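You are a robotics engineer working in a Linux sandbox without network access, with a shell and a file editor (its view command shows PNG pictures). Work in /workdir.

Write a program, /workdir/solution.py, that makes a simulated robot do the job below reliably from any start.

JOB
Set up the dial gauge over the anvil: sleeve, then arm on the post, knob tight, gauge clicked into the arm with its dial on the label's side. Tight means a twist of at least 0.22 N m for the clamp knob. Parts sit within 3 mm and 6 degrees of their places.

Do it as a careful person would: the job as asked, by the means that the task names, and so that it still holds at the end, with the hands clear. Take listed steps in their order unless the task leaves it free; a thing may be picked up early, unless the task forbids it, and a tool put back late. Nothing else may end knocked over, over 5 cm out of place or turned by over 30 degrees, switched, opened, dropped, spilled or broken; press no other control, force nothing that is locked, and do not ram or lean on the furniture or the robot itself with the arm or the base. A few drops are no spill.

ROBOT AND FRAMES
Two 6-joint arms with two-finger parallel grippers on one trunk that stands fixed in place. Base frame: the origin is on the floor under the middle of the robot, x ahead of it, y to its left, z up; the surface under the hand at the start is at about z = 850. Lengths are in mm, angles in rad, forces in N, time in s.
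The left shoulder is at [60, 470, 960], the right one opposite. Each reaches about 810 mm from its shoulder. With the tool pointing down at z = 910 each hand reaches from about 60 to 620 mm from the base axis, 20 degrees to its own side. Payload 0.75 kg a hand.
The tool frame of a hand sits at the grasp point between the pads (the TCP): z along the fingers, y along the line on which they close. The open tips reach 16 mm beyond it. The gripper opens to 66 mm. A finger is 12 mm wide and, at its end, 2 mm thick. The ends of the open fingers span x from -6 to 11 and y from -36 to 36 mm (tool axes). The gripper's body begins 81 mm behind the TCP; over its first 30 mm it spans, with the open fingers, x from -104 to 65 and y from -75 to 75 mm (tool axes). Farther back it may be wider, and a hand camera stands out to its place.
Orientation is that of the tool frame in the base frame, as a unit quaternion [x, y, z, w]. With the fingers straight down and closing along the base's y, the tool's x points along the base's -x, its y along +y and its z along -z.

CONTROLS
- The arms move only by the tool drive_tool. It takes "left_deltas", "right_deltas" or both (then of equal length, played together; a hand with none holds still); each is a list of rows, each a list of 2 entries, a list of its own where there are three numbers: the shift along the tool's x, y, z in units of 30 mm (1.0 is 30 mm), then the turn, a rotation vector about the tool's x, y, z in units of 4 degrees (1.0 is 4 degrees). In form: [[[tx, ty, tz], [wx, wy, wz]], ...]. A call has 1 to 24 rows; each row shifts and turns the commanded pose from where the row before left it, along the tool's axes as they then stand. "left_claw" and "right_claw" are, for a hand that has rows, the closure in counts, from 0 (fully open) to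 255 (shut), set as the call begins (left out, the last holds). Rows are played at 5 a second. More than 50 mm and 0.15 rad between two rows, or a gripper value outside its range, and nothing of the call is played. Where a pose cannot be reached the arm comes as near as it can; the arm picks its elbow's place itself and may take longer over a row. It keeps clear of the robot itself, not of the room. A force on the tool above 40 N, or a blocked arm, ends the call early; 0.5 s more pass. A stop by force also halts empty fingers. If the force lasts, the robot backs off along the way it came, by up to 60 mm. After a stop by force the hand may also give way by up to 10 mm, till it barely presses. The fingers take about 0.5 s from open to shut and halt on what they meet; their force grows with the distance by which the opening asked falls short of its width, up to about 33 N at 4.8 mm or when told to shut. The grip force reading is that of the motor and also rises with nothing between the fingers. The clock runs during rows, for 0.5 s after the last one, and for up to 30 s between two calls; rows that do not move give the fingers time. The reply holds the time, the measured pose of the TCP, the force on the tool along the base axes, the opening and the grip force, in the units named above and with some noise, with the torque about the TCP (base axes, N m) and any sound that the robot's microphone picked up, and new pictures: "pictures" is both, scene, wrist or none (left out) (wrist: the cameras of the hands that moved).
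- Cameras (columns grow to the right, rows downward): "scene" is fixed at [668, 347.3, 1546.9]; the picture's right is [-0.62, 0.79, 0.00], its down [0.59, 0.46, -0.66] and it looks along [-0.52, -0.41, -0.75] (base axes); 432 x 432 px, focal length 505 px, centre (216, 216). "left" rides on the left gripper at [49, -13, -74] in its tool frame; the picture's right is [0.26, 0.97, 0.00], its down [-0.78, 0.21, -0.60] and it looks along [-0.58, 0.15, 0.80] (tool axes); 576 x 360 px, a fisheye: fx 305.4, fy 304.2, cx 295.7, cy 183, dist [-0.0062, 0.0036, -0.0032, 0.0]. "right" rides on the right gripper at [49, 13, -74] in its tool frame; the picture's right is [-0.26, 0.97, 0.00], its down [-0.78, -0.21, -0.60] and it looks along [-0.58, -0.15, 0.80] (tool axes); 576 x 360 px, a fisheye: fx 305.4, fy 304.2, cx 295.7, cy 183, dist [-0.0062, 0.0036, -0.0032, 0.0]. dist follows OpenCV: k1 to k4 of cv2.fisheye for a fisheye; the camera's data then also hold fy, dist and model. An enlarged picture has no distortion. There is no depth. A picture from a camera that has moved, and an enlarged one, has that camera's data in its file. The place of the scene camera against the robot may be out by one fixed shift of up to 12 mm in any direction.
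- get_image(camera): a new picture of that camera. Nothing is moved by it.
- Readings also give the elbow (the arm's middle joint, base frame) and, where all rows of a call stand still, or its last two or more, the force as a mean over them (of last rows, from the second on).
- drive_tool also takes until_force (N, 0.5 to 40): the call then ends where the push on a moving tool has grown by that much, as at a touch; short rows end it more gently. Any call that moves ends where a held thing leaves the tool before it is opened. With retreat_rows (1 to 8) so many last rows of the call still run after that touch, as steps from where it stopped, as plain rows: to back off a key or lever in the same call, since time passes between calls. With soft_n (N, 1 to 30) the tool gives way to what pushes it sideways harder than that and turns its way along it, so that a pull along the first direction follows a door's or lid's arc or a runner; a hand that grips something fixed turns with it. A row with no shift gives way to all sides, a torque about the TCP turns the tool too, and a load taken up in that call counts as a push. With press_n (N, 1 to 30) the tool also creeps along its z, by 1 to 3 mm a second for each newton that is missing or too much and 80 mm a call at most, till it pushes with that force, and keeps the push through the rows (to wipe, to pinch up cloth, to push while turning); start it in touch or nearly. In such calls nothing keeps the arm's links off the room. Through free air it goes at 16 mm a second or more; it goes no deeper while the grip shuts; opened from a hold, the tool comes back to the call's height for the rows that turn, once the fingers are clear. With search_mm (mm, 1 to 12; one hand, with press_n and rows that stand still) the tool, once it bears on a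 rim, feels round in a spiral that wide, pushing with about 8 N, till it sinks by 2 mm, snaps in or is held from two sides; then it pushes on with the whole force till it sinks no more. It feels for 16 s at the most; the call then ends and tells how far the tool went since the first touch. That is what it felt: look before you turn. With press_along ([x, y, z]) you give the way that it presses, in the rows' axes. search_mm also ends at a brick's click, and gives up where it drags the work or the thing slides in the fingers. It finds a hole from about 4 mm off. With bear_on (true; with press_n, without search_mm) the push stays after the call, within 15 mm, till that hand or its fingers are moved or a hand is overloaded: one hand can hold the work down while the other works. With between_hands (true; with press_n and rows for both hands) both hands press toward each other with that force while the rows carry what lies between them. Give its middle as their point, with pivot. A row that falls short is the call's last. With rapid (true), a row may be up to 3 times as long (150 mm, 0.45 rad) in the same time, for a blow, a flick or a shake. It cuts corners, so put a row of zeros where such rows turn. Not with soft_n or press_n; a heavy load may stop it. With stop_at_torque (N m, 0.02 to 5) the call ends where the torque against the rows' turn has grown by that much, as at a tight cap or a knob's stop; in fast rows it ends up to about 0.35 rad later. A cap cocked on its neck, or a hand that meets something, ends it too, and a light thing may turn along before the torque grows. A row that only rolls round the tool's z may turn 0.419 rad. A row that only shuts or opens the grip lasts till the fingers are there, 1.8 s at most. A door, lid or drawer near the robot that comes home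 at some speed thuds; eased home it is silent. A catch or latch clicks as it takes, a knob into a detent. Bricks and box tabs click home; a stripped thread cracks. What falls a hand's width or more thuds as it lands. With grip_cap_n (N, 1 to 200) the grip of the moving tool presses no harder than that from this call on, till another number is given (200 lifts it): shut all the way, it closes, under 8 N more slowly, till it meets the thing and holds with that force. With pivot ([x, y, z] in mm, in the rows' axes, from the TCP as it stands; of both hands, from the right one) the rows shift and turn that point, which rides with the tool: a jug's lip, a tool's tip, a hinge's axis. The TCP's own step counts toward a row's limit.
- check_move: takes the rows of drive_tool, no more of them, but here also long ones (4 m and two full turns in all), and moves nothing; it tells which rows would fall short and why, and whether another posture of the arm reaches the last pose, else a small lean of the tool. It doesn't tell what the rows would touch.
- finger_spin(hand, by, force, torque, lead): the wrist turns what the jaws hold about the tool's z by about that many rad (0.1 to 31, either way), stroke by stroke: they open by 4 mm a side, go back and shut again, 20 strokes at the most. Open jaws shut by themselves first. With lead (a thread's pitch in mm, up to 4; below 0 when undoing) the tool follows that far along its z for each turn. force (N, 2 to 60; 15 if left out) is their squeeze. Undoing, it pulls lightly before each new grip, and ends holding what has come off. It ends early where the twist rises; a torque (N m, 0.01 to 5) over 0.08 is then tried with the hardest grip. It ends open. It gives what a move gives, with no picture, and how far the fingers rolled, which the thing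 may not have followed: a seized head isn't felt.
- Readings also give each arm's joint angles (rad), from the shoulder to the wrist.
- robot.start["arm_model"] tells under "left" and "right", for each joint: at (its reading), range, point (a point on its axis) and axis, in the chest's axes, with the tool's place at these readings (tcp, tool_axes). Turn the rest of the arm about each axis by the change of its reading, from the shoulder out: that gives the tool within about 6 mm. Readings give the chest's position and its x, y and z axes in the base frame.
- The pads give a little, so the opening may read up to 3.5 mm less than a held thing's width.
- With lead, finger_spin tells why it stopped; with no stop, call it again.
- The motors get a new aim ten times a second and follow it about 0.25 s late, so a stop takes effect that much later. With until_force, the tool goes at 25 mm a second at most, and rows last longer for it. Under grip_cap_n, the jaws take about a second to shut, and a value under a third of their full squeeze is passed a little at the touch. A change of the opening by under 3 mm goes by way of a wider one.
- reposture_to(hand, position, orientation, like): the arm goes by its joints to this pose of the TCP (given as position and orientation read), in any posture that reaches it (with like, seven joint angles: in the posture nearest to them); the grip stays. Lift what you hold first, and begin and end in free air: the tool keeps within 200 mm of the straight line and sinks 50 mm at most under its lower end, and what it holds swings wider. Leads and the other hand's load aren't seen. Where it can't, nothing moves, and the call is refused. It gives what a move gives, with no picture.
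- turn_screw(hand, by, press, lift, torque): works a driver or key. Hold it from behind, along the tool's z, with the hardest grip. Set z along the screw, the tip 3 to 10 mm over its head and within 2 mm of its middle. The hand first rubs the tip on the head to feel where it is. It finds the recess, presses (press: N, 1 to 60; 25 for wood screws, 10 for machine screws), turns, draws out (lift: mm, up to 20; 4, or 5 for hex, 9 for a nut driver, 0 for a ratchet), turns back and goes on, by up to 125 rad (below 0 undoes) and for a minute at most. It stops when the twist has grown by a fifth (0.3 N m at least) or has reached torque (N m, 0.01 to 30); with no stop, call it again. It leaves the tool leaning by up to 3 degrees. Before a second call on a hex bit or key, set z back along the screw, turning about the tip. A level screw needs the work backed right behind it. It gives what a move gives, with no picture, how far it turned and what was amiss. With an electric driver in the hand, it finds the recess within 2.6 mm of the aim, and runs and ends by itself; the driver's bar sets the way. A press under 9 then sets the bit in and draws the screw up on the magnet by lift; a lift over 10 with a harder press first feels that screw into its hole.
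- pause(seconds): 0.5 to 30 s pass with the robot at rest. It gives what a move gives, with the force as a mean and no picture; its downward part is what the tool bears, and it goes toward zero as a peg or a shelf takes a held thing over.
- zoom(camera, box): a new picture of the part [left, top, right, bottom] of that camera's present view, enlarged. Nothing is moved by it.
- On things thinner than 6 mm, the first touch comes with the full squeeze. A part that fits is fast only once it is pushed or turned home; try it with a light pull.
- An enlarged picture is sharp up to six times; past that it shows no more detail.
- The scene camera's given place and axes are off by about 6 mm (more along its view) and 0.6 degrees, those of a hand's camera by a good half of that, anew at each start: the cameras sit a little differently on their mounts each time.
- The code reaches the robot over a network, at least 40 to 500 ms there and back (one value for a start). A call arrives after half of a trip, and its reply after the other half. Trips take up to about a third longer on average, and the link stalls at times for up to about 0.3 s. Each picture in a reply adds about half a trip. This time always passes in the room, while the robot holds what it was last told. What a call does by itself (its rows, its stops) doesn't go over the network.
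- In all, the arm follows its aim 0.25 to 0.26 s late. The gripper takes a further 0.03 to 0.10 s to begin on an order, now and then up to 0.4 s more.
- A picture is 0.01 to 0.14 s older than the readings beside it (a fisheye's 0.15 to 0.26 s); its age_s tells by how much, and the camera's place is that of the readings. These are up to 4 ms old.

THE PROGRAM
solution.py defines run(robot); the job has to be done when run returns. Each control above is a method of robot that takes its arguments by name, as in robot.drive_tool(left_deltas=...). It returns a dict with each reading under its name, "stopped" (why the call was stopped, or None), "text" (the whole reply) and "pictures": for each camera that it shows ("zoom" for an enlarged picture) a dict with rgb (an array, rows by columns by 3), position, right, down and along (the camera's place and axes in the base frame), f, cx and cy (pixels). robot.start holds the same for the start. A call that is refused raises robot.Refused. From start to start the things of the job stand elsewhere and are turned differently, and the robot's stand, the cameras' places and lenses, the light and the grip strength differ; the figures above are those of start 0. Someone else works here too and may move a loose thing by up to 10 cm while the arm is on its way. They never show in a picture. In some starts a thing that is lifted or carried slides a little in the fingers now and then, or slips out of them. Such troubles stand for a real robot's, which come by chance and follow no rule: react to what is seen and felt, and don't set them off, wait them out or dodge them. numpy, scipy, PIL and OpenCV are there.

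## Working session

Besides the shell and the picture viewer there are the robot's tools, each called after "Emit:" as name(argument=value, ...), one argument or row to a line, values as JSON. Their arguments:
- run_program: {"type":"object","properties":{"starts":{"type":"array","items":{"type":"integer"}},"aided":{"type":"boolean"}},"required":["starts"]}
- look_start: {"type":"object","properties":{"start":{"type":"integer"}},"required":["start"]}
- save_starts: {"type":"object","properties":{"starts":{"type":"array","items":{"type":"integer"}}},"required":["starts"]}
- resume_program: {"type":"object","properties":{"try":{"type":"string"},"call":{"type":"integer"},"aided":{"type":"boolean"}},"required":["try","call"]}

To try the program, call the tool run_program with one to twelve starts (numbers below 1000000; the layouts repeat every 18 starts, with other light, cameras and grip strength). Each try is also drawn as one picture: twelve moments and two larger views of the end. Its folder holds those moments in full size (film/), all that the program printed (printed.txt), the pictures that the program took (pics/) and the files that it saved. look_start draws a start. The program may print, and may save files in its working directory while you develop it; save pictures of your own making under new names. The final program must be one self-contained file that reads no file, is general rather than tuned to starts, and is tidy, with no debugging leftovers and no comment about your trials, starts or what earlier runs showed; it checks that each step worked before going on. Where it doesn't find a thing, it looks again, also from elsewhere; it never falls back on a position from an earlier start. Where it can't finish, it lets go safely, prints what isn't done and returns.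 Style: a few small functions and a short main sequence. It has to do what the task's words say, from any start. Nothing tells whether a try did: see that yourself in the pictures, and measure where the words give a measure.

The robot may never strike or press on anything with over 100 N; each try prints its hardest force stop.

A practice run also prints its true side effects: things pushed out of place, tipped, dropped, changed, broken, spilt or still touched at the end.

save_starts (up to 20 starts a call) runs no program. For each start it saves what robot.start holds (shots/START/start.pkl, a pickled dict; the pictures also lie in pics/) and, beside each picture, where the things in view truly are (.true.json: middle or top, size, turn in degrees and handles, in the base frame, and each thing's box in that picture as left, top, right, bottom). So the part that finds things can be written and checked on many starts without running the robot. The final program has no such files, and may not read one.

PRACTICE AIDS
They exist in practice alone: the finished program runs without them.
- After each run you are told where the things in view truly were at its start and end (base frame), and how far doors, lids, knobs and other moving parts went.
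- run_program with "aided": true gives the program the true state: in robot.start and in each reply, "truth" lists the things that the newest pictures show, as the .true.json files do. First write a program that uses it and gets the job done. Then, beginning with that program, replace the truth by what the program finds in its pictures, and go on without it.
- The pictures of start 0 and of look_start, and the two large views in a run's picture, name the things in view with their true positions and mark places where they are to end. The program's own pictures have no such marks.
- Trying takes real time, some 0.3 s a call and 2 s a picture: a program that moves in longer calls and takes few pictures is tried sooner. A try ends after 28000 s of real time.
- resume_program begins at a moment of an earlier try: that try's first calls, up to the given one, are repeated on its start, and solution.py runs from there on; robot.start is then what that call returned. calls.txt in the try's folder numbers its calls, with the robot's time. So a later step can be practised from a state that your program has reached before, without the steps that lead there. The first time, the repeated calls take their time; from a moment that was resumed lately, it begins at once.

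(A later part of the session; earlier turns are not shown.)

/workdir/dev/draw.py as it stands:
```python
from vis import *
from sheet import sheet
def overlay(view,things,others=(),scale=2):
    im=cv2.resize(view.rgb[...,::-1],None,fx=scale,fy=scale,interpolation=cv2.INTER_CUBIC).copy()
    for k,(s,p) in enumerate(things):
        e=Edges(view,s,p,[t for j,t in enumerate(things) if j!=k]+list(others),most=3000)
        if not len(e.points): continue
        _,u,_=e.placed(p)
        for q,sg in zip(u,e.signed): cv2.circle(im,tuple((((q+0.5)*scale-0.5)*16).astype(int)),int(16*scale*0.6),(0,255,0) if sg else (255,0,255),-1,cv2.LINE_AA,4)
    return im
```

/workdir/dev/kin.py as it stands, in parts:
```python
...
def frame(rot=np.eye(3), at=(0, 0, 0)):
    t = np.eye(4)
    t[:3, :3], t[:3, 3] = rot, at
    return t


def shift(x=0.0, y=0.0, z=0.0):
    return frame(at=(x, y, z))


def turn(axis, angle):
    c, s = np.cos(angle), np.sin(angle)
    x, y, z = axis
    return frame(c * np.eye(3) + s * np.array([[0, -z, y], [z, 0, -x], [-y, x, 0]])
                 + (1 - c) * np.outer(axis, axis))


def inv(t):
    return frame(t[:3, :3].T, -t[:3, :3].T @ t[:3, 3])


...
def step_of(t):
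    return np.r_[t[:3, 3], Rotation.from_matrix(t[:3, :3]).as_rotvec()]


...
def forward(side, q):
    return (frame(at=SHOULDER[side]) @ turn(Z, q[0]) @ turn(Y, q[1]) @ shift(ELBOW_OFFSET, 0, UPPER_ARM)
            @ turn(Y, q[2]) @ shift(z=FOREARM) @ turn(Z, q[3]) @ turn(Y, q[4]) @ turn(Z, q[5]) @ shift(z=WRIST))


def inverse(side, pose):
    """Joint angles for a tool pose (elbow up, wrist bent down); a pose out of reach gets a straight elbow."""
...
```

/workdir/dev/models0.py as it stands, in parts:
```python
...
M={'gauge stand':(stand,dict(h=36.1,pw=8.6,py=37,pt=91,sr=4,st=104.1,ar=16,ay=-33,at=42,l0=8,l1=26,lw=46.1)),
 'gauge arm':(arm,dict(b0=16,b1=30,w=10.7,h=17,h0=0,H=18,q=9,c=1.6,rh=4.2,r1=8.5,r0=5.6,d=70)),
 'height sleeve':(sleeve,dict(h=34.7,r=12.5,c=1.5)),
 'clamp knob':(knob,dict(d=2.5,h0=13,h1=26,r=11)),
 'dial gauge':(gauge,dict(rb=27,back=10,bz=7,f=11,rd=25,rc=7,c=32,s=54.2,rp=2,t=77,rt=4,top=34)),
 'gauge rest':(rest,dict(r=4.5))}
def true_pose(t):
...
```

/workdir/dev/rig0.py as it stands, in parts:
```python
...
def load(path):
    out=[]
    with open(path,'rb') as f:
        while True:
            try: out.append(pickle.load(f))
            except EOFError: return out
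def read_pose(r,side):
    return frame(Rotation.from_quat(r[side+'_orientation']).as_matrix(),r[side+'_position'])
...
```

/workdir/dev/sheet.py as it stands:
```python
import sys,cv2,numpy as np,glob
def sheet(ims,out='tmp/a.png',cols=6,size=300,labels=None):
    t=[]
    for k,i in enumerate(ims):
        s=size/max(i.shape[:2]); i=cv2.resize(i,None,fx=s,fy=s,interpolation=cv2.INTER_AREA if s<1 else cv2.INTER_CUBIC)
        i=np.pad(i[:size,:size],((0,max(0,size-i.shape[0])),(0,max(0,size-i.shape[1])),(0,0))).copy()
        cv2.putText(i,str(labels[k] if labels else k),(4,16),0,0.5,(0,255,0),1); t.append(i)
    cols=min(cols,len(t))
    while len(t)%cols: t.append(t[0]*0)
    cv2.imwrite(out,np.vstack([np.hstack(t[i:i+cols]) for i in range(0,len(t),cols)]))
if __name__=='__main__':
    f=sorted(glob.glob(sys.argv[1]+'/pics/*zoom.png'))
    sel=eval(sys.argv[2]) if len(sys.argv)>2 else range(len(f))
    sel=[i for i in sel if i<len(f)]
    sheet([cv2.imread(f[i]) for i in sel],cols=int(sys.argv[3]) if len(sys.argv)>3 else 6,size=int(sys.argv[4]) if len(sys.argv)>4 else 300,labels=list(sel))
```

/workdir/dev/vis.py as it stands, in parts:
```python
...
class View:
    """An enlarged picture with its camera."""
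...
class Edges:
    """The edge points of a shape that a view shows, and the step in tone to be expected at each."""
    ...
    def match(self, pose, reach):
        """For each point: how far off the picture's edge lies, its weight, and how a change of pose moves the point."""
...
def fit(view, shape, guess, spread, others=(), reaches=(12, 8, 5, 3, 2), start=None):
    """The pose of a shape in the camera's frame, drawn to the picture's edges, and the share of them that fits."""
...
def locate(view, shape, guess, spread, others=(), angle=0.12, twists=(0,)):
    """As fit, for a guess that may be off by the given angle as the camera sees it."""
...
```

Emit:
run_program(
  starts=[3,16,0],
  aided=true,
)

```text
start 3: the program ran to its end; ended at 19 s after 21 calls; force stops 0; side effects: none; picture: runs/006_start3/film.png
truly, at the start (base frame, mm): height sleeve middle [303.0, 123.0, 867.0], turned -44.0 degrees; gauge arm middle [293.0, -30.0, 859.0], turned -143.0 degrees; clamp knob middle [264.0, -169.0, 863.0], turned -110.0 degrees; dial gauge middle [365.0, -149.0, 860.0], turned 155.0 degrees; gauge stand middle [405.0, -35.0, 902.0], turned -90.0 degrees; gauge rest middle [430.0, -175.0, 876.0], turned -97.0 degrees; parts scale tare button middle [514.0, 95.0, 869.0], slid to -0.0 (shut 0.0, open 2.0); lot card middle [535.0, -15.0, 851.0], turned -86.0 degrees; ink pad middle [600.0, -150.0, 858.0], turned -90.0 degrees; parts scale middle [600.0, 150.0, 859.0], turned -90.0 degrees; gap gauge middle [550.0, 298.0, 882.0], turned -82.0 degrees; gauge block middle [520.0, 370.0, 884.0], turned -90.0 degrees; granite surface plate middle [550.0, 330.0, 865.0], turned -90.0 degrees; gauge block middle [547.0, 370.0, 884.0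], turned -87.0 degrees
truly, at the end (base frame, mm): height sleeve middle [303.0, 123.0, 867.0], turned -44.0 degrees; gauge arm middle [293.0, -30.0, 859.0], turned -143.0 degrees; clamp knob middle [264.0, -169.0, 863.0], turned -110.0 degrees; dial gauge middle [365.0, -149.0, 860.0], turned 155.0 degrees; gauge rest middle [430.0, -175.0, 876.0], turned -97.0 degrees; gauge block middle [520.0, 370.0, 884.0], turned -90.0 degrees; gauge block middle [547.0, 370.0, 884.0], turned -87.0 degrees; gap gauge middle [550.0, 298.0, 882.0], turned -82.0 degrees; granite surface plate middle [550.0, 330.0, 865.0], turned -90.0 degrees; gauge block middle [574.0, 370.0, 884.0], turned -84.0 degrees; gauge stand middle [405.0, -35.0, 902.0], turned -90.0 degrees; parts scale tare button middle [514.0, 95.0, 869.0], slid to -0.0 (shut 0.0, open 2.0); ink pad middle [600.0, -150.0, 858.0], turned -90.0 degrees; parts scale middle [600.0, 150.0, 859.0], turned -90.0 degrees
truly, parts that move: parts scale tare button slides from 0 (shut) to 2 (open) mm: -0 at the start, -0 to -0 on the way, -0 at the end

start 16: the program ran to its end; ended at 20 s after 21 calls; force stops 0; side effects: none; picture: runs/006_start16/film.png
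truly, at the start (base frame, mm): height sleeve middle [304.0, -161.0, 867.0], turned 75.0 degrees; gauge arm middle [349.0, 173.0, 859.0], turned 95.0 degrees; clamp knob middle [249.0, -76.0, 863.0], turned 127.0 degrees; dial gauge middle [417.0, -231.0, 913.0], turned -55.0 degrees; gauge rest middle [417.0, -230.0, 876.0], turned -55.0 degrees; gauge stand middle [405.0, -85.0, 902.0], turned -90.0 degrees; parts scale tare button middle [514.0, 45.0, 869.0], slid to -0.0 (shut 0.0, open 2.0); lot card middle [535.0, -65.0, 851.0], turned -86.0 degrees; ink pad middle [600.0, -200.0, 858.0], turned -90.0 degrees; gap gauge middle [550.0, 248.0, 882.0], turned -82.0 degrees; parts scale middle [600.0, 100.0, 859.0], turned -90.0 degrees; gauge block middle [520.0, 320.0, 884.0], turned -90.0 degrees; granite surface plate middle [550.0, 280.0, 865.0], turned -90.0 degrees; gauge block middle [547.0, 320.0, 884.0], turned -87.0 degrees; gauge block middle [574.0, 320.0, 884.0], turned -84.0 degrees
truly, at the end (base frame, mm): height sleeve middle [304.0, -161.0, 867.0], turned 75.0 degrees; gauge arm middle [349.0, 173.0, 859.0], turned 95.0 degrees; clamp knob middle [249.0, -76.0, 863.0], turned 127.0 degrees; dial gauge middle [417.0, -231.0, 913.0], turned -55.0 degrees; gauge rest middle [417.0, -230.0, 876.0], turned -55.0 degrees; gauge block middle [520.0, 320.0, 884.0], turned -90.0 degrees; gauge block middle [547.0, 320.0, 884.0], turned -87.0 degrees; gauge stand middle [405.0, -85.0, 902.0], turned -90.0 degrees; gap gauge middle [550.0, 248.0, 882.0], turned -82.0 degrees; granite surface plate middle [550.0, 280.0, 865.0], turned -90.0 degrees; gauge block middle [574.0, 320.0, 884.0], turned -84.0 degrees; ink pad middle [600.0, -200.0, 858.0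], turned -90.0 degrees; parts scale tare button middle [514.0, 45.0, 869.0], slid to -0.0 (shut 0.0, open 2.0)
truly, parts that move: parts scale tare button slides from 0 (shut) to 2 (open) mm: -0 at the start, -0 to -0 on the way, -0 at the end

start 0: the program ran to its end; ended at 25 s after 21 calls; force stops 0; side effects: none; picture: runs/006_start0/film.png
truly, at the start (base frame, mm): height sleeve middle [428.0, 208.0, 867.0], turned 160.0 degrees; gauge arm middle [261.0, -9.0, 859.0], turned 92.0 degrees; clamp knob middle [412.0, 142.0, 863.0], turned -36.0 degrees; dial gauge middle [317.0, -16.0, 865.0], turned -33.0 degrees; gauge rest middle [390.0, -120.0, 876.0], turned -90.0 degrees; gauge stand middle [405.0, 15.0, 902.0], turned -90.0 degrees; parts scale tare button middle [514.0, 145.0, 869.0], slid to -0.0 (shut 0.0, open 2.0); gap gauge middle [550.0, 348.0, 882.0], turned -82.0 degrees; granite surface plate middle [550.0, 380.0, 865.0], turned -90.0 degrees; parts scale middle [600.0, 200.0, 859.0], turned -90.0 degrees; gauge block middle [547.0, 420.0, 884.0], turned -87.0 degrees; lot card middle [535.0, 35.0, 851.0], turned -86.0 degrees; gauge block middle [574.0, 420.0, 884.0], turned -84.0 degrees; ink pad middle [600.0, -100.0, 858.0], turned -90.0 degrees; short shim middle [645.0, 364.0, 851.0], turned -93.0 degrees; short shim middle [661.0, 366.0, 851.0], turned -93.0 degrees
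truly, at the end (base frame, mm): height sleeve middle [428.0, 208.0, 867.0], turned 160.0 degrees; gauge arm middle [261.0, -9.0, 859.0], turned 92.0 degrees; clamp knob middle [412.0, 142.0, 863.0], turned -36.0 degrees; dial gauge middle [317.0, -16.0, 865.0], turned -33.0 degrees; gauge rest middle [390.0, -120.0, 876.0], turned -90.0 degrees; gap gauge middle [550.0, 348.0, 882.0], turned -82.0 degrees; gauge block middle [547.0, 420.0, 884.0], turned -87.0 degrees; granite surface plate middle [550.0, 380.0, 865.0], turned -90.0 degrees; parts scale tare button middle [514.0, 145.0, 869.0], slid to -0.0 (shut 0.0, open 2.0); gauge block middle [574.0, 420.0, 884.0], turned -84.0 degrees; gauge stand middle [405.0, 15.0, 902.0], turned -90.0 degrees; parts scale middle [600.0, 200.0, 859.0], turned -90.0 degrees
truly, parts that move: parts scale tare button slides from 0 (shut) to 2 (open) mm: -0 at the start, -0 to -0 on the way, -0 at the end
```

```bash
cd /workdir; python3 - <<'EOF'
import sys,glob,cv2; sys.path.insert(0,'dev')
from sheet import sheet
f=[]
for d in sorted(glob.glob('runs/00[678]*')): 
    g=sorted(glob.glob(d+'/pics/*zoom.png')); f+=g[6:]
sheet([cv2.imread(i) for i in f],cols=5,size=380)
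d=sorted(glob.glob('runs/006*'))[0]
sheet([cv2.imread(i) for i in sorted(glob.glob(d+'/pics/*zoom.png'))[:6]],'tmp/b.png',cols=3,size=576)
EOF
```

```text
(no output)
```

View /workdir/tmp/a.png

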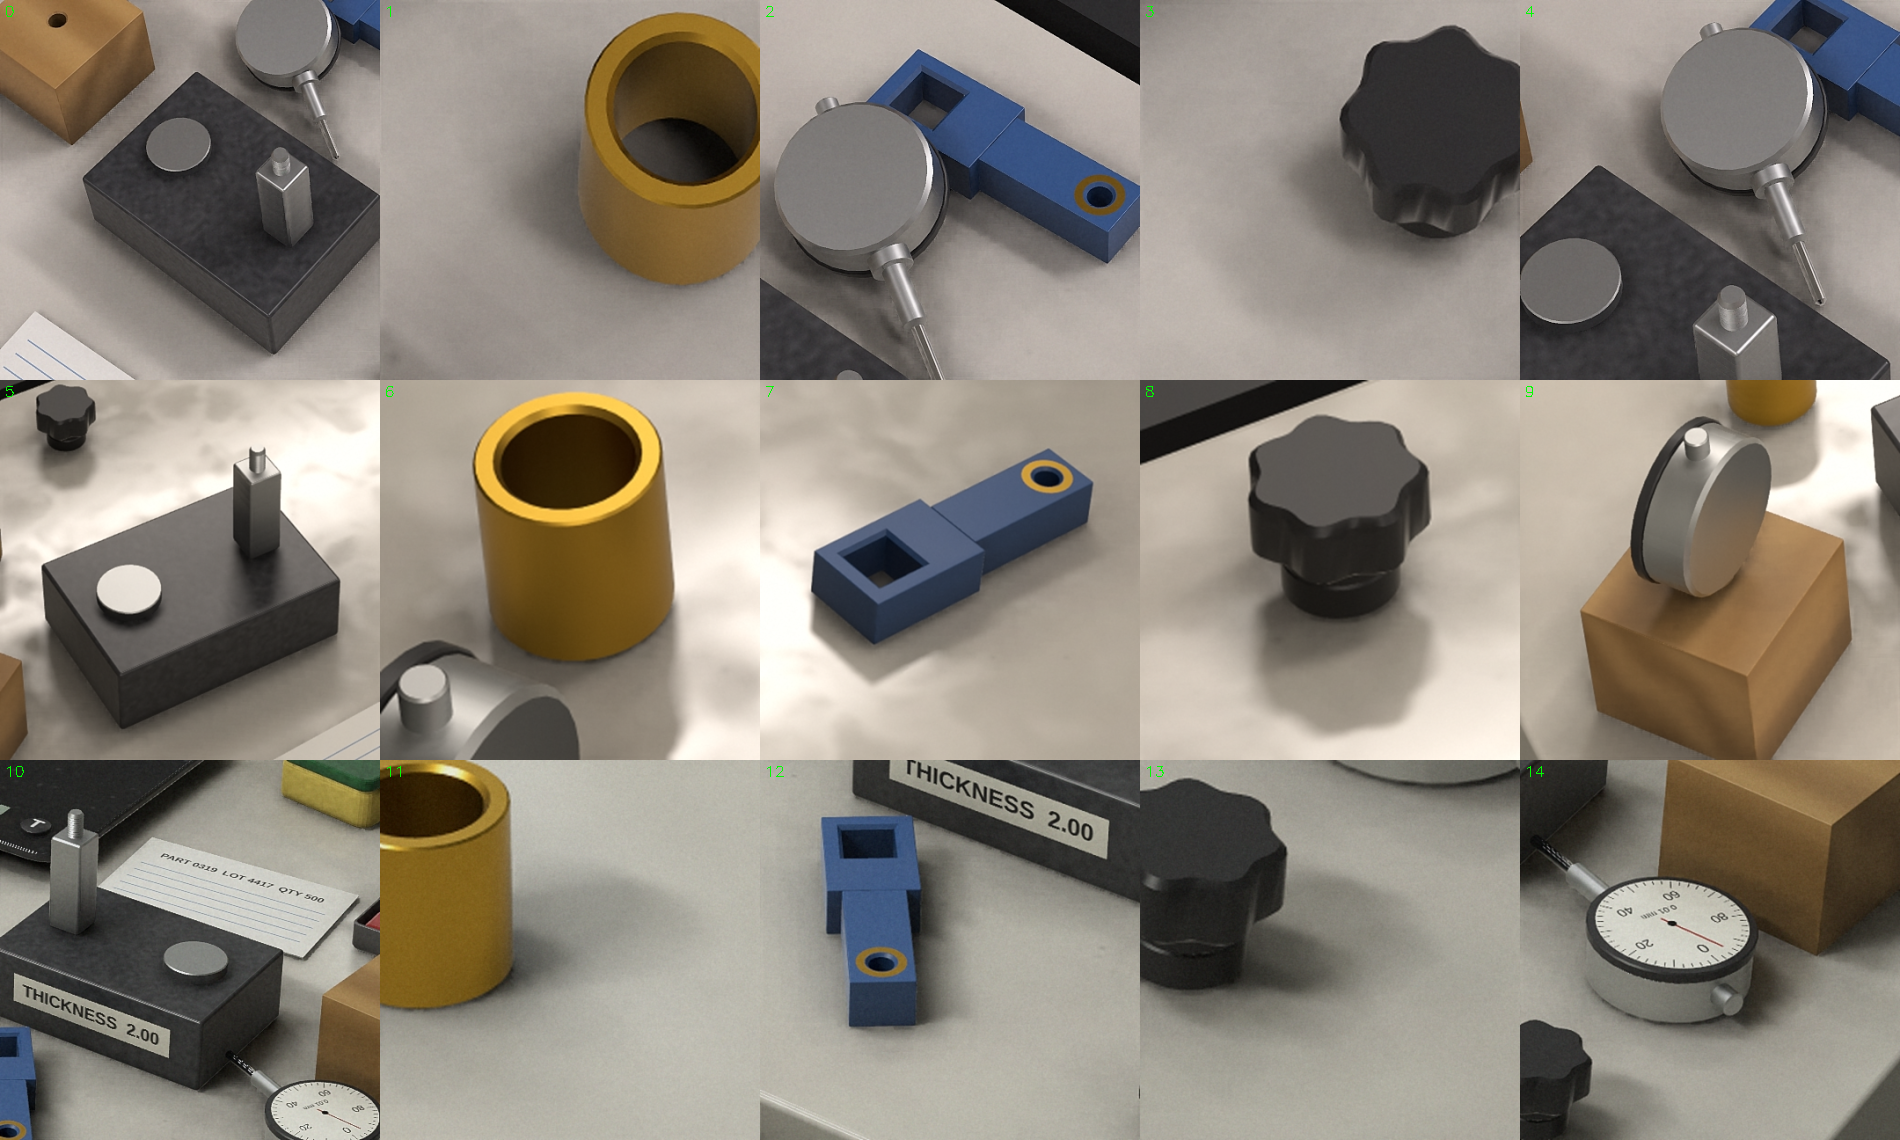

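View /workdir/tmp/b.png

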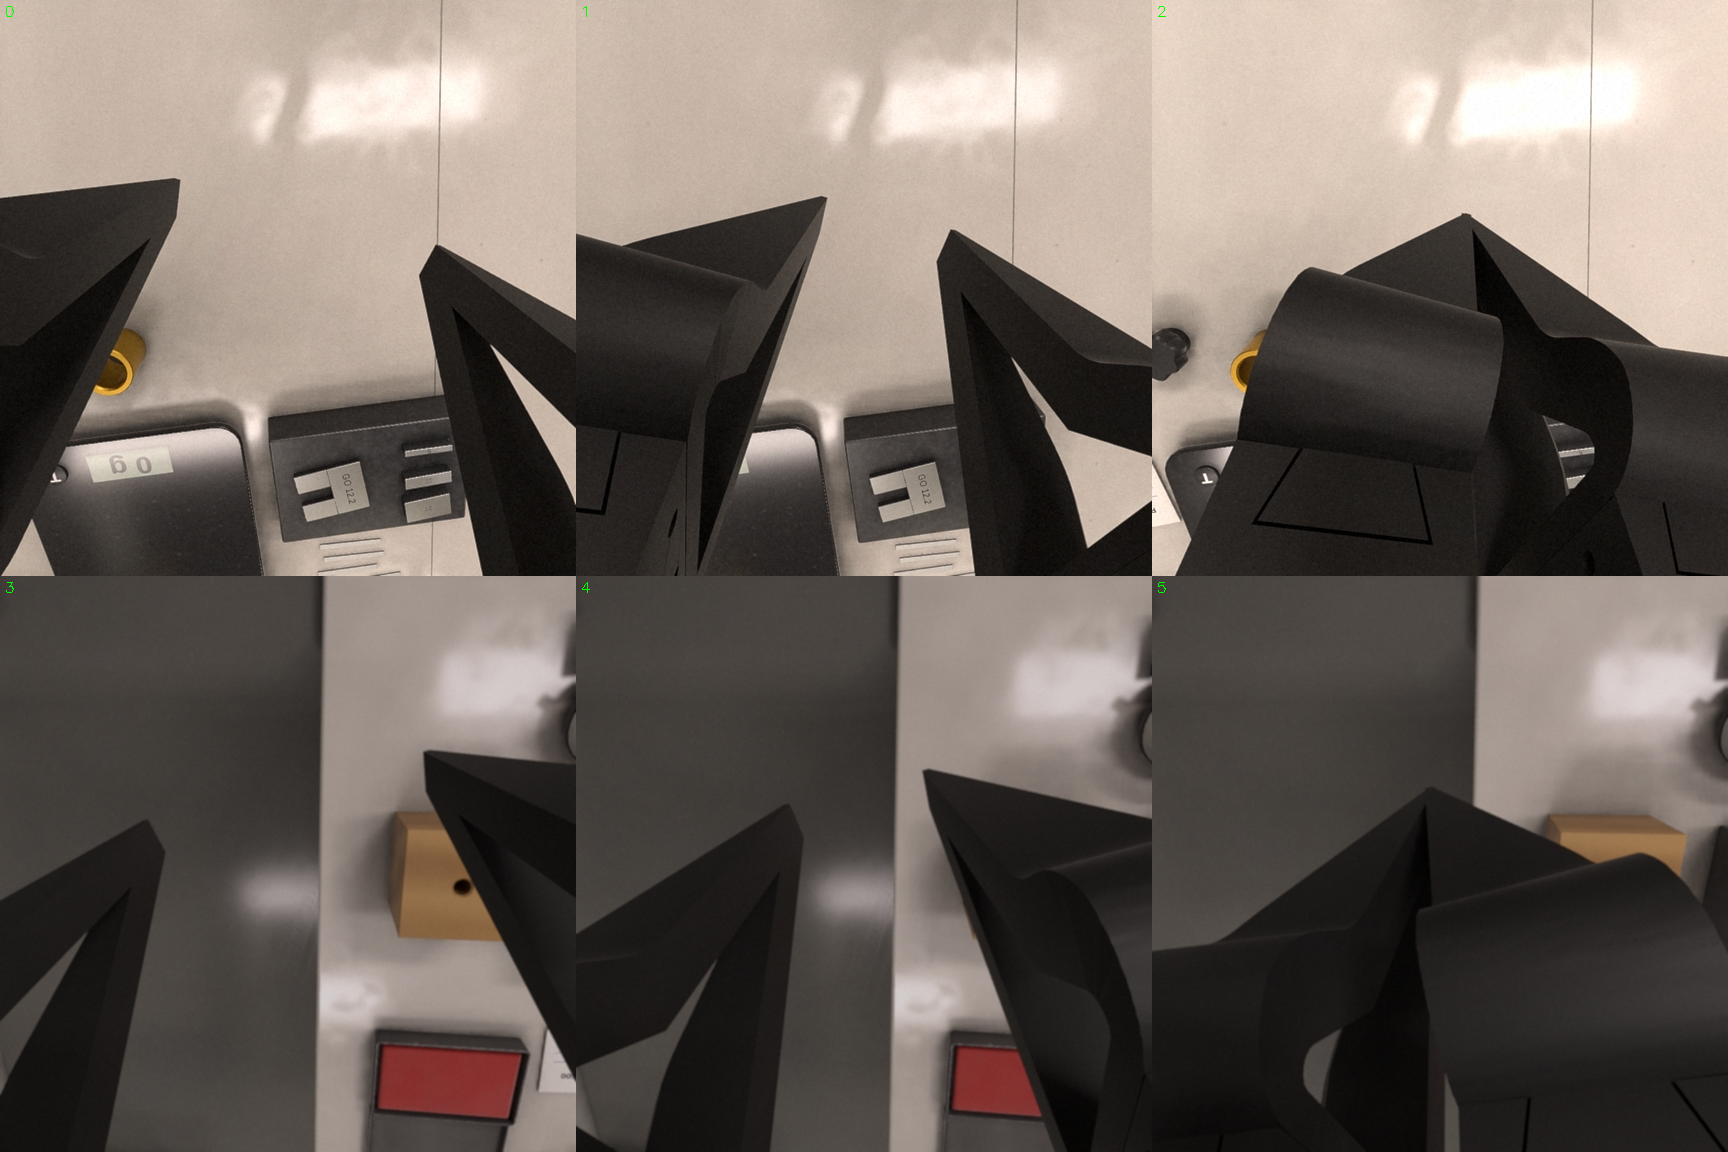

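```bash
cd /workdir; cat > dev/ba.py <<'EOF'
import sys,time,glob,pickle; sys.path.insert(0,'/workdir/dev')
from draw import *
from rig0 import load,read_pose
from models0 import *
from scipy.spatial import cKDTree
np.set_printoptions(precision=2,suppress=True,linewidth=200)
V={n:[] for n in M}
for d in ['runs/005_start11']+sorted(glob.glob('runs/006*')):
    L=load(d+'/log.pkl'); T={t['name']:t for t in L[0][2]['truth']}
    for i,(n,k,r) in enumerate(L):
        if n=='view':
            s,name=k; r=L[i+1][2]; v=View(r['pictures']['zoom']); tp=true_pose(T[name])
            if name=='dial gauge' and T[name]['tilt']==79:
                tp=frame(at=T[name]['centre'])@turn(Z,np.radians(45+180))@turn(Y,np.radians(79))@turn(Z,np.pi)@shift(z=21.5)
            V[name].append([v,inv(v.pose)@tp,s,r,tp])
        if n=='start': T1=None
Zs=pickle.load(open('runs/004_start1/zooms.pkl','rb'))
import json
T={t['name']:t for t in json.load(open('shots/1/pics/000_scene.true.json'))['things']}
for n,z in Zs.items():
    v=View(z); V[n].append([v,inv(v.pose)@true_pose(T[n]),'scene',None,true_pose(T[n])])
ims=[];res={}
for name,(mk,p) in M.items():
    sh=mk(p); views=[]
    for v,g,s,r,tp in V[name]:
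        tw=np.arange(-3,4)*0.13 if name=='clamp knob' else (0,-.15,.15)
        sp=[20,20,20,.1,.1,.1] if s!='scene' else [5,5,5,.005,.005,.1]
        if s=='scene' and name=='dial gauge': sp=[5,5,5,.1,.1,.1]
        q,sc=locate(v,sh,g,sp,angle=0.2,twists=tw)
        if sc>0.3: views.append([v,q,q.copy(),sp,s,r,tp])
    keys=list(p); p0=dict(p)
    for it,reach in enumerate([6,6,5,4,4,3,3,3,3]):
        sh=mk(p); D=[]
        for k in keys:
            s2=mk({**p,k:p[k]+1e-4})
            D.append((s2.points-sh.points)/1e-4 if s2.points.shape==sh.points.shape else sh.points*0)
        D=np.array(D); tree=cKDTree(sh.points); H=np.eye(len(keys))*1; b=np.array([p0[k]-p[k] for k in keys])*1.0; tot=[]
        for w_ in views:
            v,q,g,sp=w_[:4]
            q,sc=fit(v,sh,g,sp,reaches=(reach,3),start=q); w_[1]=q; tot.append(sc)
            e=Edges(v,sh,q,most=1500); off,w,J=e.match(q,reach); idx=tree.query(e.points)[1]
            w=w/(1+(off/(0.4*reach))**2)**2/3
            Jp=np.einsum('knj,nj->nk',D[:,idx],J[:,:3])
            A=J.T@(w[:,None]*J)+np.diag(1/np.array(sp)**2); B=J.T@(w[:,None]*Jp); Ai=np.linalg.inv(A)
            H+=Jp.T@(w[:,None]*Jp)-B.T@Ai@B; b+=Jp.T@(w*off)-B.T@Ai@(J.T@(w*off)-step_of(inv(g)@q)/np.array(sp)**2)
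        dp=np.linalg.solve(H,b); p={k:p[k]+d for k,d in zip(keys,dp)}
    print(name,len(views),'/',len(V[name]),np.array(tot),'\n  ',{k:round(float(x),2) for k,x in p.items()},np.sqrt(np.diag(np.linalg.inv(H))))
    res[name]=[(w[4],w[5],w[1],w[6],w[0].pose) for w in views]
    for w in views[-2:]+views[:1]: ims.append(overlay(w[0],[(mk(p),w[1])]))
pickle.dump(res,open('tmp/ba.pkl','wb'))
sheet(ims[:15],cols=5,size=390)
EOF
python3 dev/ba.py
```

```text
gauge stand 15 / 15 [0.62 0.77 0.79 0.81 0.78 0.7  0.73 0.73 0.7  0.8  0.79 0.82 0.7  0.82 0.79] 
   {'h': 38.05, 'pw': 8.53, 'py': 38.21, 'pt': 91.0, 'sr': 3.95, 'st': 103.19, 'ar': 15.97, 'ay': -34.11, 'at': 44.71, 'l0': 12.47, 'l1': 28.91, 'lw': 45.41} [0.11 0.02 0.06 0.16 0.03 0.19 0.02 0.04 0.12 0.13 0.13 0.11]
gauge arm 10 / 10 [0.68 0.65 0.75 0.83 0.78 0.68 0.73 0.8  0.83 0.85] 
   {'b0': 15.8, 'b1': 30.38, 'w': 10.95, 'h': 17.43, 'h0': -0.18, 'H': 17.43, 'q': 9.31, 'c': 1.4, 'rh': 4.13, 'r1': 8.49, 'r0': 5.65, 'd': 72.28} [0.04 0.05 0.02 0.14 0.15 0.12 0.03 0.04 0.04 0.03 0.03 0.05]
height sleeve 7 / 7 [0.7  0.44 0.63 0.73 0.84 0.75 0.75] 
   {'h': 34.93, 'r': 12.3, 'c': 1.19} [0.12 0.02 0.03]
clamp knob 8 / 8 [0.66 0.79 0.77 0.79 0.59 0.79 0.67 0.67] 
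   {'d': 2.32, 'h0': 14.07, 'h1': 25.5, 'r': 10.96} [0.03 0.13 0.13 0.07]
dial gauge 10 / 10 [0.76 0.76 0.73 0.73 0.78 0.74 0.45 0.6  0.73 0.78] 
   {'rb': 27.08, 'back': 8.71, 'bz': 7.01, 'f': 11.01, 'rd': 25.34, 'rc': 7.02, 'c': 32.17, 's': 54.43, 'rp': 1.62, 't': 77.33, 'rt': 4.01, 'top': 33.91} [0.05 0.15 0.1  0.09 0.03 0.1  0.07 0.07 0.05 0.12 0.07 0.09]
gauge rest 3 / 3 [0.89 0.78 0.97] 
   {'r': 4.63} [0.04]
```

View /workdir/tmp/a.png

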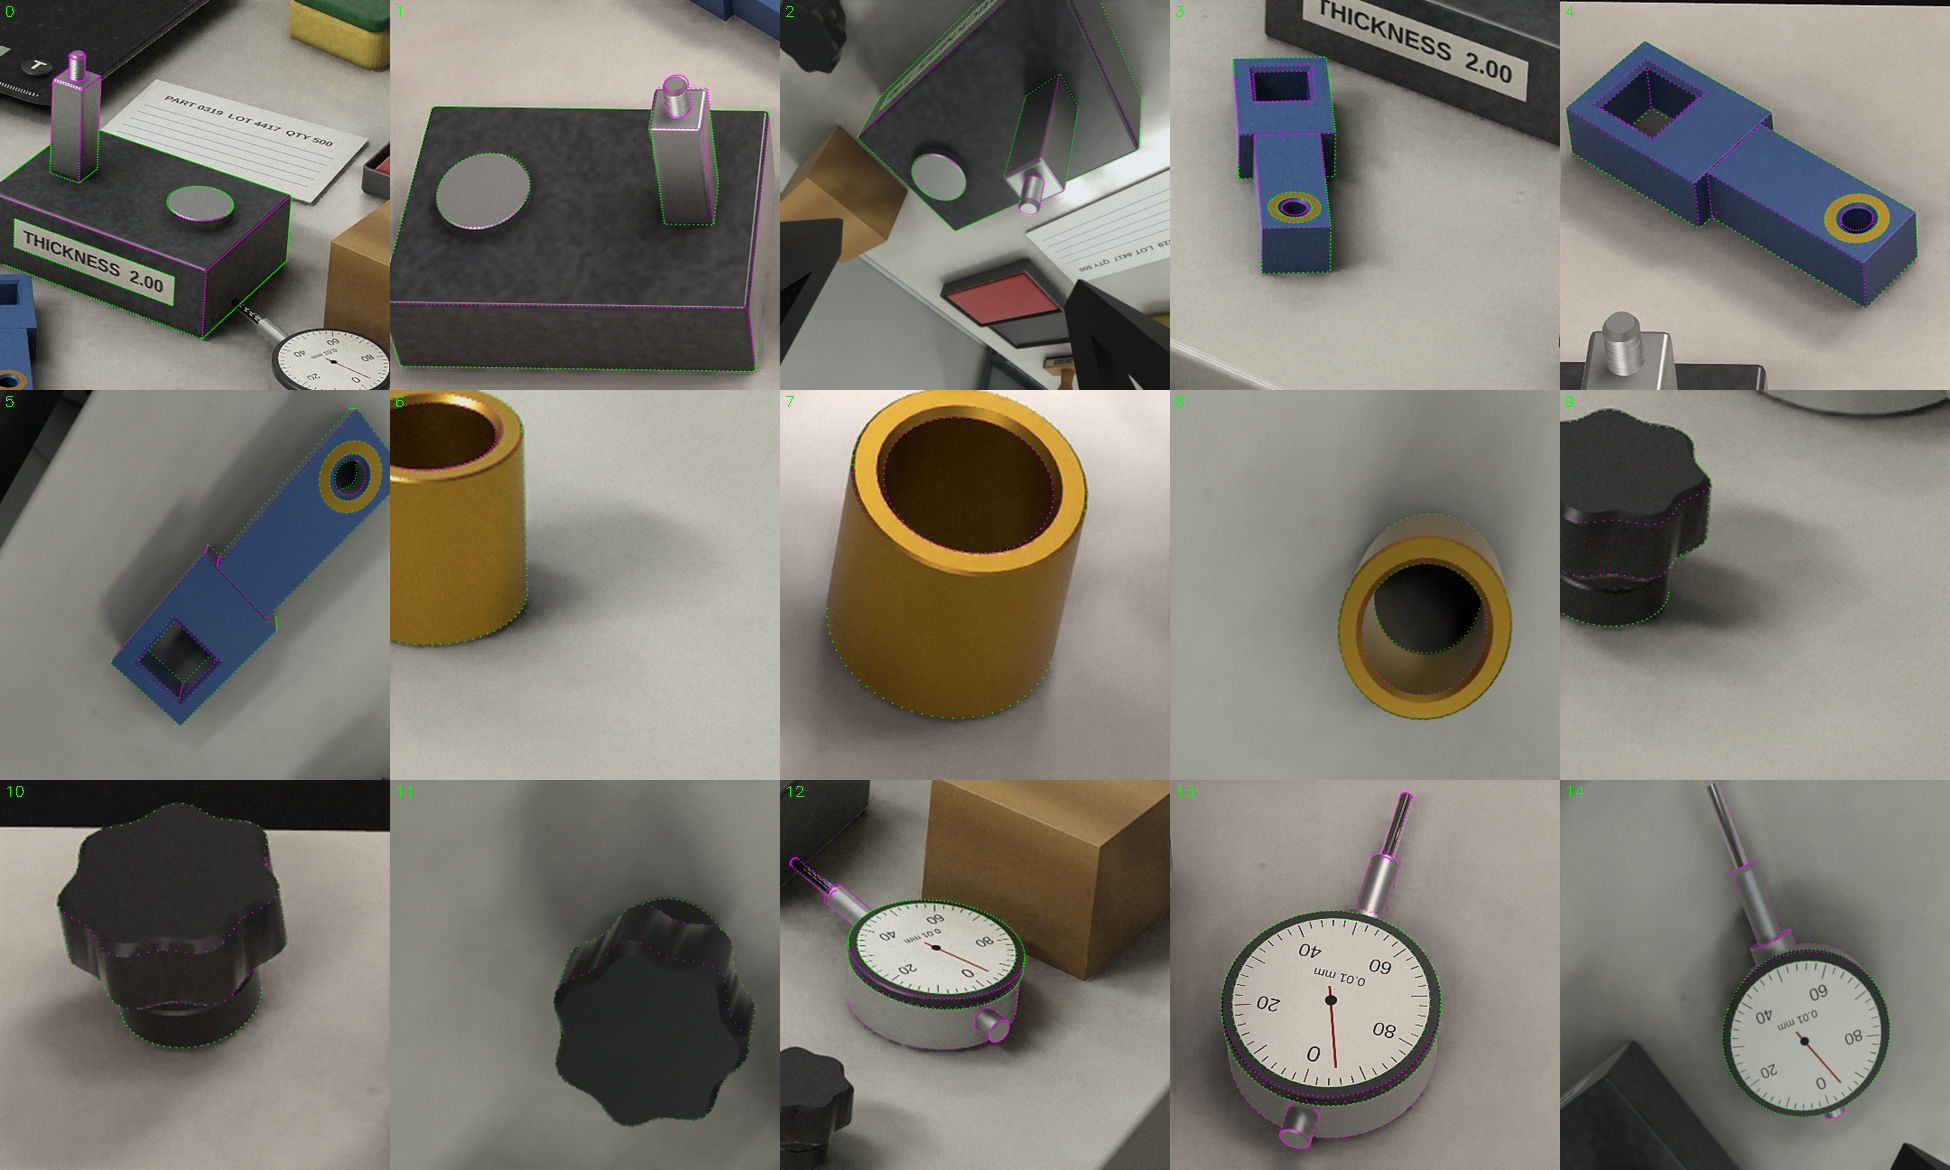

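```bash
cd /workdir
cat > dev/err1.py <<'EOF'
import sys,pickle; sys.path.insert(0,'/workdir/dev')
from rig0 import *
from scipy.optimize import least_squares
np.set_printoptions(precision=1,suppress=True,linewidth=200)
res=pickle.load(open('tmp/ba.pkl','rb'))
D={'left':[],'right':[]}
for name in ['gauge stand','gauge rest','gauge arm','dial gauge','height sleeve']:
  for s,r,q,tp,cam in res[name]:
    if s=='scene': continue
    P=read_pose(r,s); mount=inv(P)@cam; true=tp@inv(q)@inv(mount); j=inverse(s,P)
    w=Rotation.from_matrix(true[:3,:3]@P[:3,:3].T).as_rotvec()
    print(name[:11].ljust(11),s[0],np.degrees(j),'dp',true[:3,3]-P[:3,3],'w',np.degrees(w),'tool',np.degrees(P[:3,:3].T@w))
    if name in('gauge stand','gauge rest','gauge arm'): D[s].append((j,true,name))
print(mount.round(4).tolist())
for s in ['right']:
    def f(x): 
        out=[]
        for j,true,n in D[s]:
            e=step_of(inv(forward(s,j+x[:6])@shift(*x[6:9]))@true); out.append(np.r_[e[:3],np.degrees(e[3:])*2]*(1 if n=='gauge stand' else .3))
        return np.r_[np.ravel(out),x[6:9]*.1]
    o=least_squares(f,np.zeros(9)); print(np.degrees(o.x[:6]),o.x[6:]); print(o.fun[:-3].reshape(-1,6)/[1,1,1,2,2,2])
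EOF
python3 dev/err1.py
```

```text
Traceback (most recent call last):
  File "/workdir/dev/err1.py", line 10, in <module>
    P=read_pose(r,s); mount=inv(P)@cam; true=tp@inv(q)@inv(mount); j=inverse(s,P)
  File "/workdir/dev/rig0.py", line 20, in read_pose
    return frame(Rotation.from_quat(r[side+'_orientation']).as_matrix(),r[side+'_position'])
                                    ~^^^^^^^^^^^^^^^^^^^^^
KeyError: 'left_orientation'
```

```bash
cd /workdir; python3 - <<'EOF'
import sys,pickle; sys.path.insert(0,'dev')
from rig0 import *
from vis import View
np.set_printoptions(precision=4,suppress=True,linewidth=200)
for s in ('left','right'):
    A=[]
    for i in range(18):
        d=pickle.load(open(f'shots/{i}/start.pkl','rb')); m=d['arm_model'][s]
        A.append(step_of(inv(read_pose(d,s))@View(d['pictures'][s]).pose))
    print(s,np.mean(A,0),np.std(A,0))
EOF
sed -i "s/    P=read_pose(r,s); mount=inv(P)@cam;/    mount=MOUNT[s]; P=cam@inv(mount);/" dev/err1.py; sed -i "s/^D={/MOUNT={s:inv(read_pose(d,s))@__import__('vis').View(d['pictures'][s]).pose for s in ('left','right') for d in [pickle.load(open('shots\/11\/start.pkl','rb'))]}\nD={/" dev/err1.py; python3 dev/err1.py
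```

```text
left [ 48.4966 -12.9332 -74.752   -0.5432  -0.4182   1.2636] [0.3155 0.3122 0.1818 0.0012 0.0011 0.0011]
right [ 48.7271  12.8979 -74.4301  -0.4478  -0.5819   1.7599] [0.6785 0.2607 0.5666 0.0013 0.0015 0.0011]
gauge stand l [-58.1  32.7  56.3   0.1  63.1  -0.1] dp [1.1 5.3 6.1] w [-4.6  4.8  3.4] tool [ 4.2 -1.4 -6. ]
gauge stand r [ 47.9  39.6  35.7   0.2 105.    0.1] dp [ 1.6 -3.1 -1. ] w [-1.1  0.1 -2.8] tool [0.7 0.9 2.8]
gauge stand r [ 48.7  38.3  39.8   0.4 102.6 -67.4] dp [ 2.4 -3.8 -1.7] w [-1.7  0.4 -2.8] tool [-1.1  1.3  2.8]
gauge stand r [ 47.3  38.2  39.6   0.3 103.3  67.4] dp [ 2.6 -1.7 -1.5] w [-1.5  0.4 -2.8] tool [ 1.5 -0.1  2.8]
gauge stand r [  48.4   34.4   46.4    0.6   99.8 -136.7] dp [ 3.4 -3.4 -1.9] w [-1.9  0.2 -2.6] tool [-1.8 -0.4  2.7]
gauge stand r [48.2 11.2 83.7  0.4 65.8 -0.4] dp [ 1.5 -3.5 -3.9] w [-0.6  1.1 -2.3] tool [0.4 1.2 2.3]
gauge stand r [ 40.1  14.2  78.9  14.3  72.3 -44.6] dp [ 0.5 -3.1 -3. ] w [-1.3  1.4 -2.1] tool [-0.4  1.4  2.4]
gauge stand r [ 55.9  14.5  78.2 -13.9  72.9  44.5] dp [ 3.3 -3.2 -2.6] w [-0.5  0.5 -2.6] tool [1.2 0.6 2.3]
gauge stand r [48.3  5.  98.8 -0.2 48.2  0.6] dp [ 1.6 -2.9 -4.5] w [-0.5  1.5 -2.1] tool [0.3 1.4 2.2]
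gauge stand r [  54.4   14.8   83.1  -10.4   68.7 -139.4] dp [ 3.9 -3.6 -2. ] w [-1.2  0.4 -2.6] tool [-1.7 -0.7  2.2]
gauge stand r [ 41.4  15.1  82.6  11.6  69.1 138.6] dp [ 2.1 -2.2 -2.9] w [-1.4  1.  -2.3] tool [ 0.  -1.6  2.4]
gauge rest  r [37.2 14.1 85.8  0.3 80.4  0.3] dp [-0.2 -3.1 -1.1] w [-1.2 -0.1 -2.5] tool [1.  0.6 2.5]
gauge rest  r [ 37.9  13.   87.4   0.6  80.1 -67.5] dp [ 1.3 -4.6 -1.2] w [-1.1  0.8 -2.5] tool [-1.   0.8  2.5]
gauge rest  r [36.  12.9 87.3  0.5 80.5 66.9] dp [ 1.6 -3.  -1.4] w [-0.8  0.3 -2.4] tool [ 0.8 -0.2  2.4]
gauge arm   l [-67.2  42.2  38.7   0.3  99.4   0.2] dp [-2.4  0.3  5.3] w [-2.9  4.   3.6] tool [ 4.8 -1.2 -3.6]
gauge arm   l [-66.3  41.3  42.4   0.4  97.6 -67.2] dp [-4.9 -0.6  4.9] w [-3.3  4.1  3.9] tool [ 3.2  4.2 -3.8]
gauge arm   l [-67.9  40.8  42.7   0.3  97.7  67.4] dp [-0.8 -2.5  5.3] w [-2.6  4.5  3.6] tool [ 1.3 -5.1 -3.5]
gauge arm   r [65.1 31.2 57.9 -0.1 91.1  0.5] dp [ 2.4 -6.1 -2.3] w [-0.6 -0.3 -2. ] tool [0.5 0.4 2. ]
gauge arm   r [ 65.9  31.   59.7   0.1  89.8 -67.6] dp [ 3.  -6.5 -2.4] w [-0.9 -0.3 -2.2] tool [-0.4  0.9  2.2]
gauge arm   r [64.4 31.  59.8  0.  89.9 67.2] dp [ 2.3 -4.7 -1.5] w [-0.7 -0.6 -1.9] tool [ 0.6 -0.6  1.9]
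dial gauge  l [-54.2  45.2  35.1  -0.1 101.   -0.1] dp [-2.   1.7  5.8] w [-4.7  3.2  3. ] tool [ 5.4 -1.9 -2.9]
dial gauge  l [-53.3  42.6  39.9   0.1  98.6 -67.7] dp [-4.4  0.3  6.2] w [-4.6  3.3  2.6] tool [ 3.6  4.4 -2.5]
dial gauge  l [-54.9  42.3  40.   -0.1  98.8  67.4] dp [-1.3 -0.   5.9] w [-4.4  3.   2.8] tool [ 0.2 -5.4 -2.7]
dial gauge  r [58.1 26.8 66.9 -0.1 66.7  0.6] dp [-0.9 -4.5 -3.5] w [-0.1  0.3 -4.2] tool [1.2 0.2 4. ]
dial gauge  r [ 51.5  32.6  57.3  13.5  75.3 -42.6] dp [ 0.4 -6.1 -3.2] w [-0.6  1.  -2.6] tool [-0.1  0.6  2.8]
dial gauge  r [ 64.7  32.9  56.8 -13.3  75.5  42.4] dp [ 0.7 -4.1 -2.1] w [ 0.  -0.4 -3.4] tool [ 1.3 -0.4  3.1]
height slee l [-36.8  23.7  71.7  -0.2  85.4  -0. ] dp [-2.4  0.5  5.8] w [-5.3  1.8  8.7] tool [ 5.5 -1.8 -8.7]
height slee l [-35.8  22.   74.3  -0.2  84.5 -67.3] dp [ -4.7  -5.9 -28.4] w [-3.5  2.4 -8.6] tool [1.7 3.8 8.7]
height slee l [-37.9  21.8  74.6  -0.1  84.3  67.2] dp [-1.1 -0.6  5.6] w [-5.1  2.5 -0.3] tool [ 1.1 -5.6  0.3]
[[0.2564, -0.7766, -0.5755, 48.8459], [0.9666, 0.2058, 0.1529, -12.745], [-0.0003, -0.5954, 0.8034, -74.7587], [0.0, 0.0, 0.0, 1.0]]
[-0.2  0.8 -0.6 -0.7  1.   2.4] [ 0.6  0.5 -1.4]
[[-0.7  0.2 -1.7 -0.  -0.3  0. ]
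 [-0.5 -0.6 -0.9 -0.2  0.2  0. ]
 [-0.3  1.5 -1.1  0.2  0.   0.1]
 [ 0.4 -0.6 -0.6 -0.5 -0.  -0. ]
 [ 0.6 -0.2  1.  -0.3 -0.  -0. ]
 [-0.6  1.   0.1 -0.2  0.1  0. ]
 [-0.9 -1.   0.9 -0.2  0.2 -0. ]
 [ 0.5 -0.2  1.3 -0.3  0.2  0.1]
 [ 0.5  0.5  0.4 -0.4 -0.2 -0.1]
 [ 0.5 -0.6  0.5 -0.2 -0.3  0. ]
 [ 0.2  0.3 -0.   0.1 -0.2  0. ]
 [ 0.2  0.1  0.  -0.1 -0.1 -0. ]
 [-0.1 -0.   0.1 -0.2  0.  -0. ]
 [ 0.8 -0.4  0.1 -0.1 -0.2 -0.2]
 [ 0.6  0.6  0.1  0.1 -0.1 -0.1]
 [ 0.  -0.7 -0.2 -0.2 -0.1 -0.2]]
```

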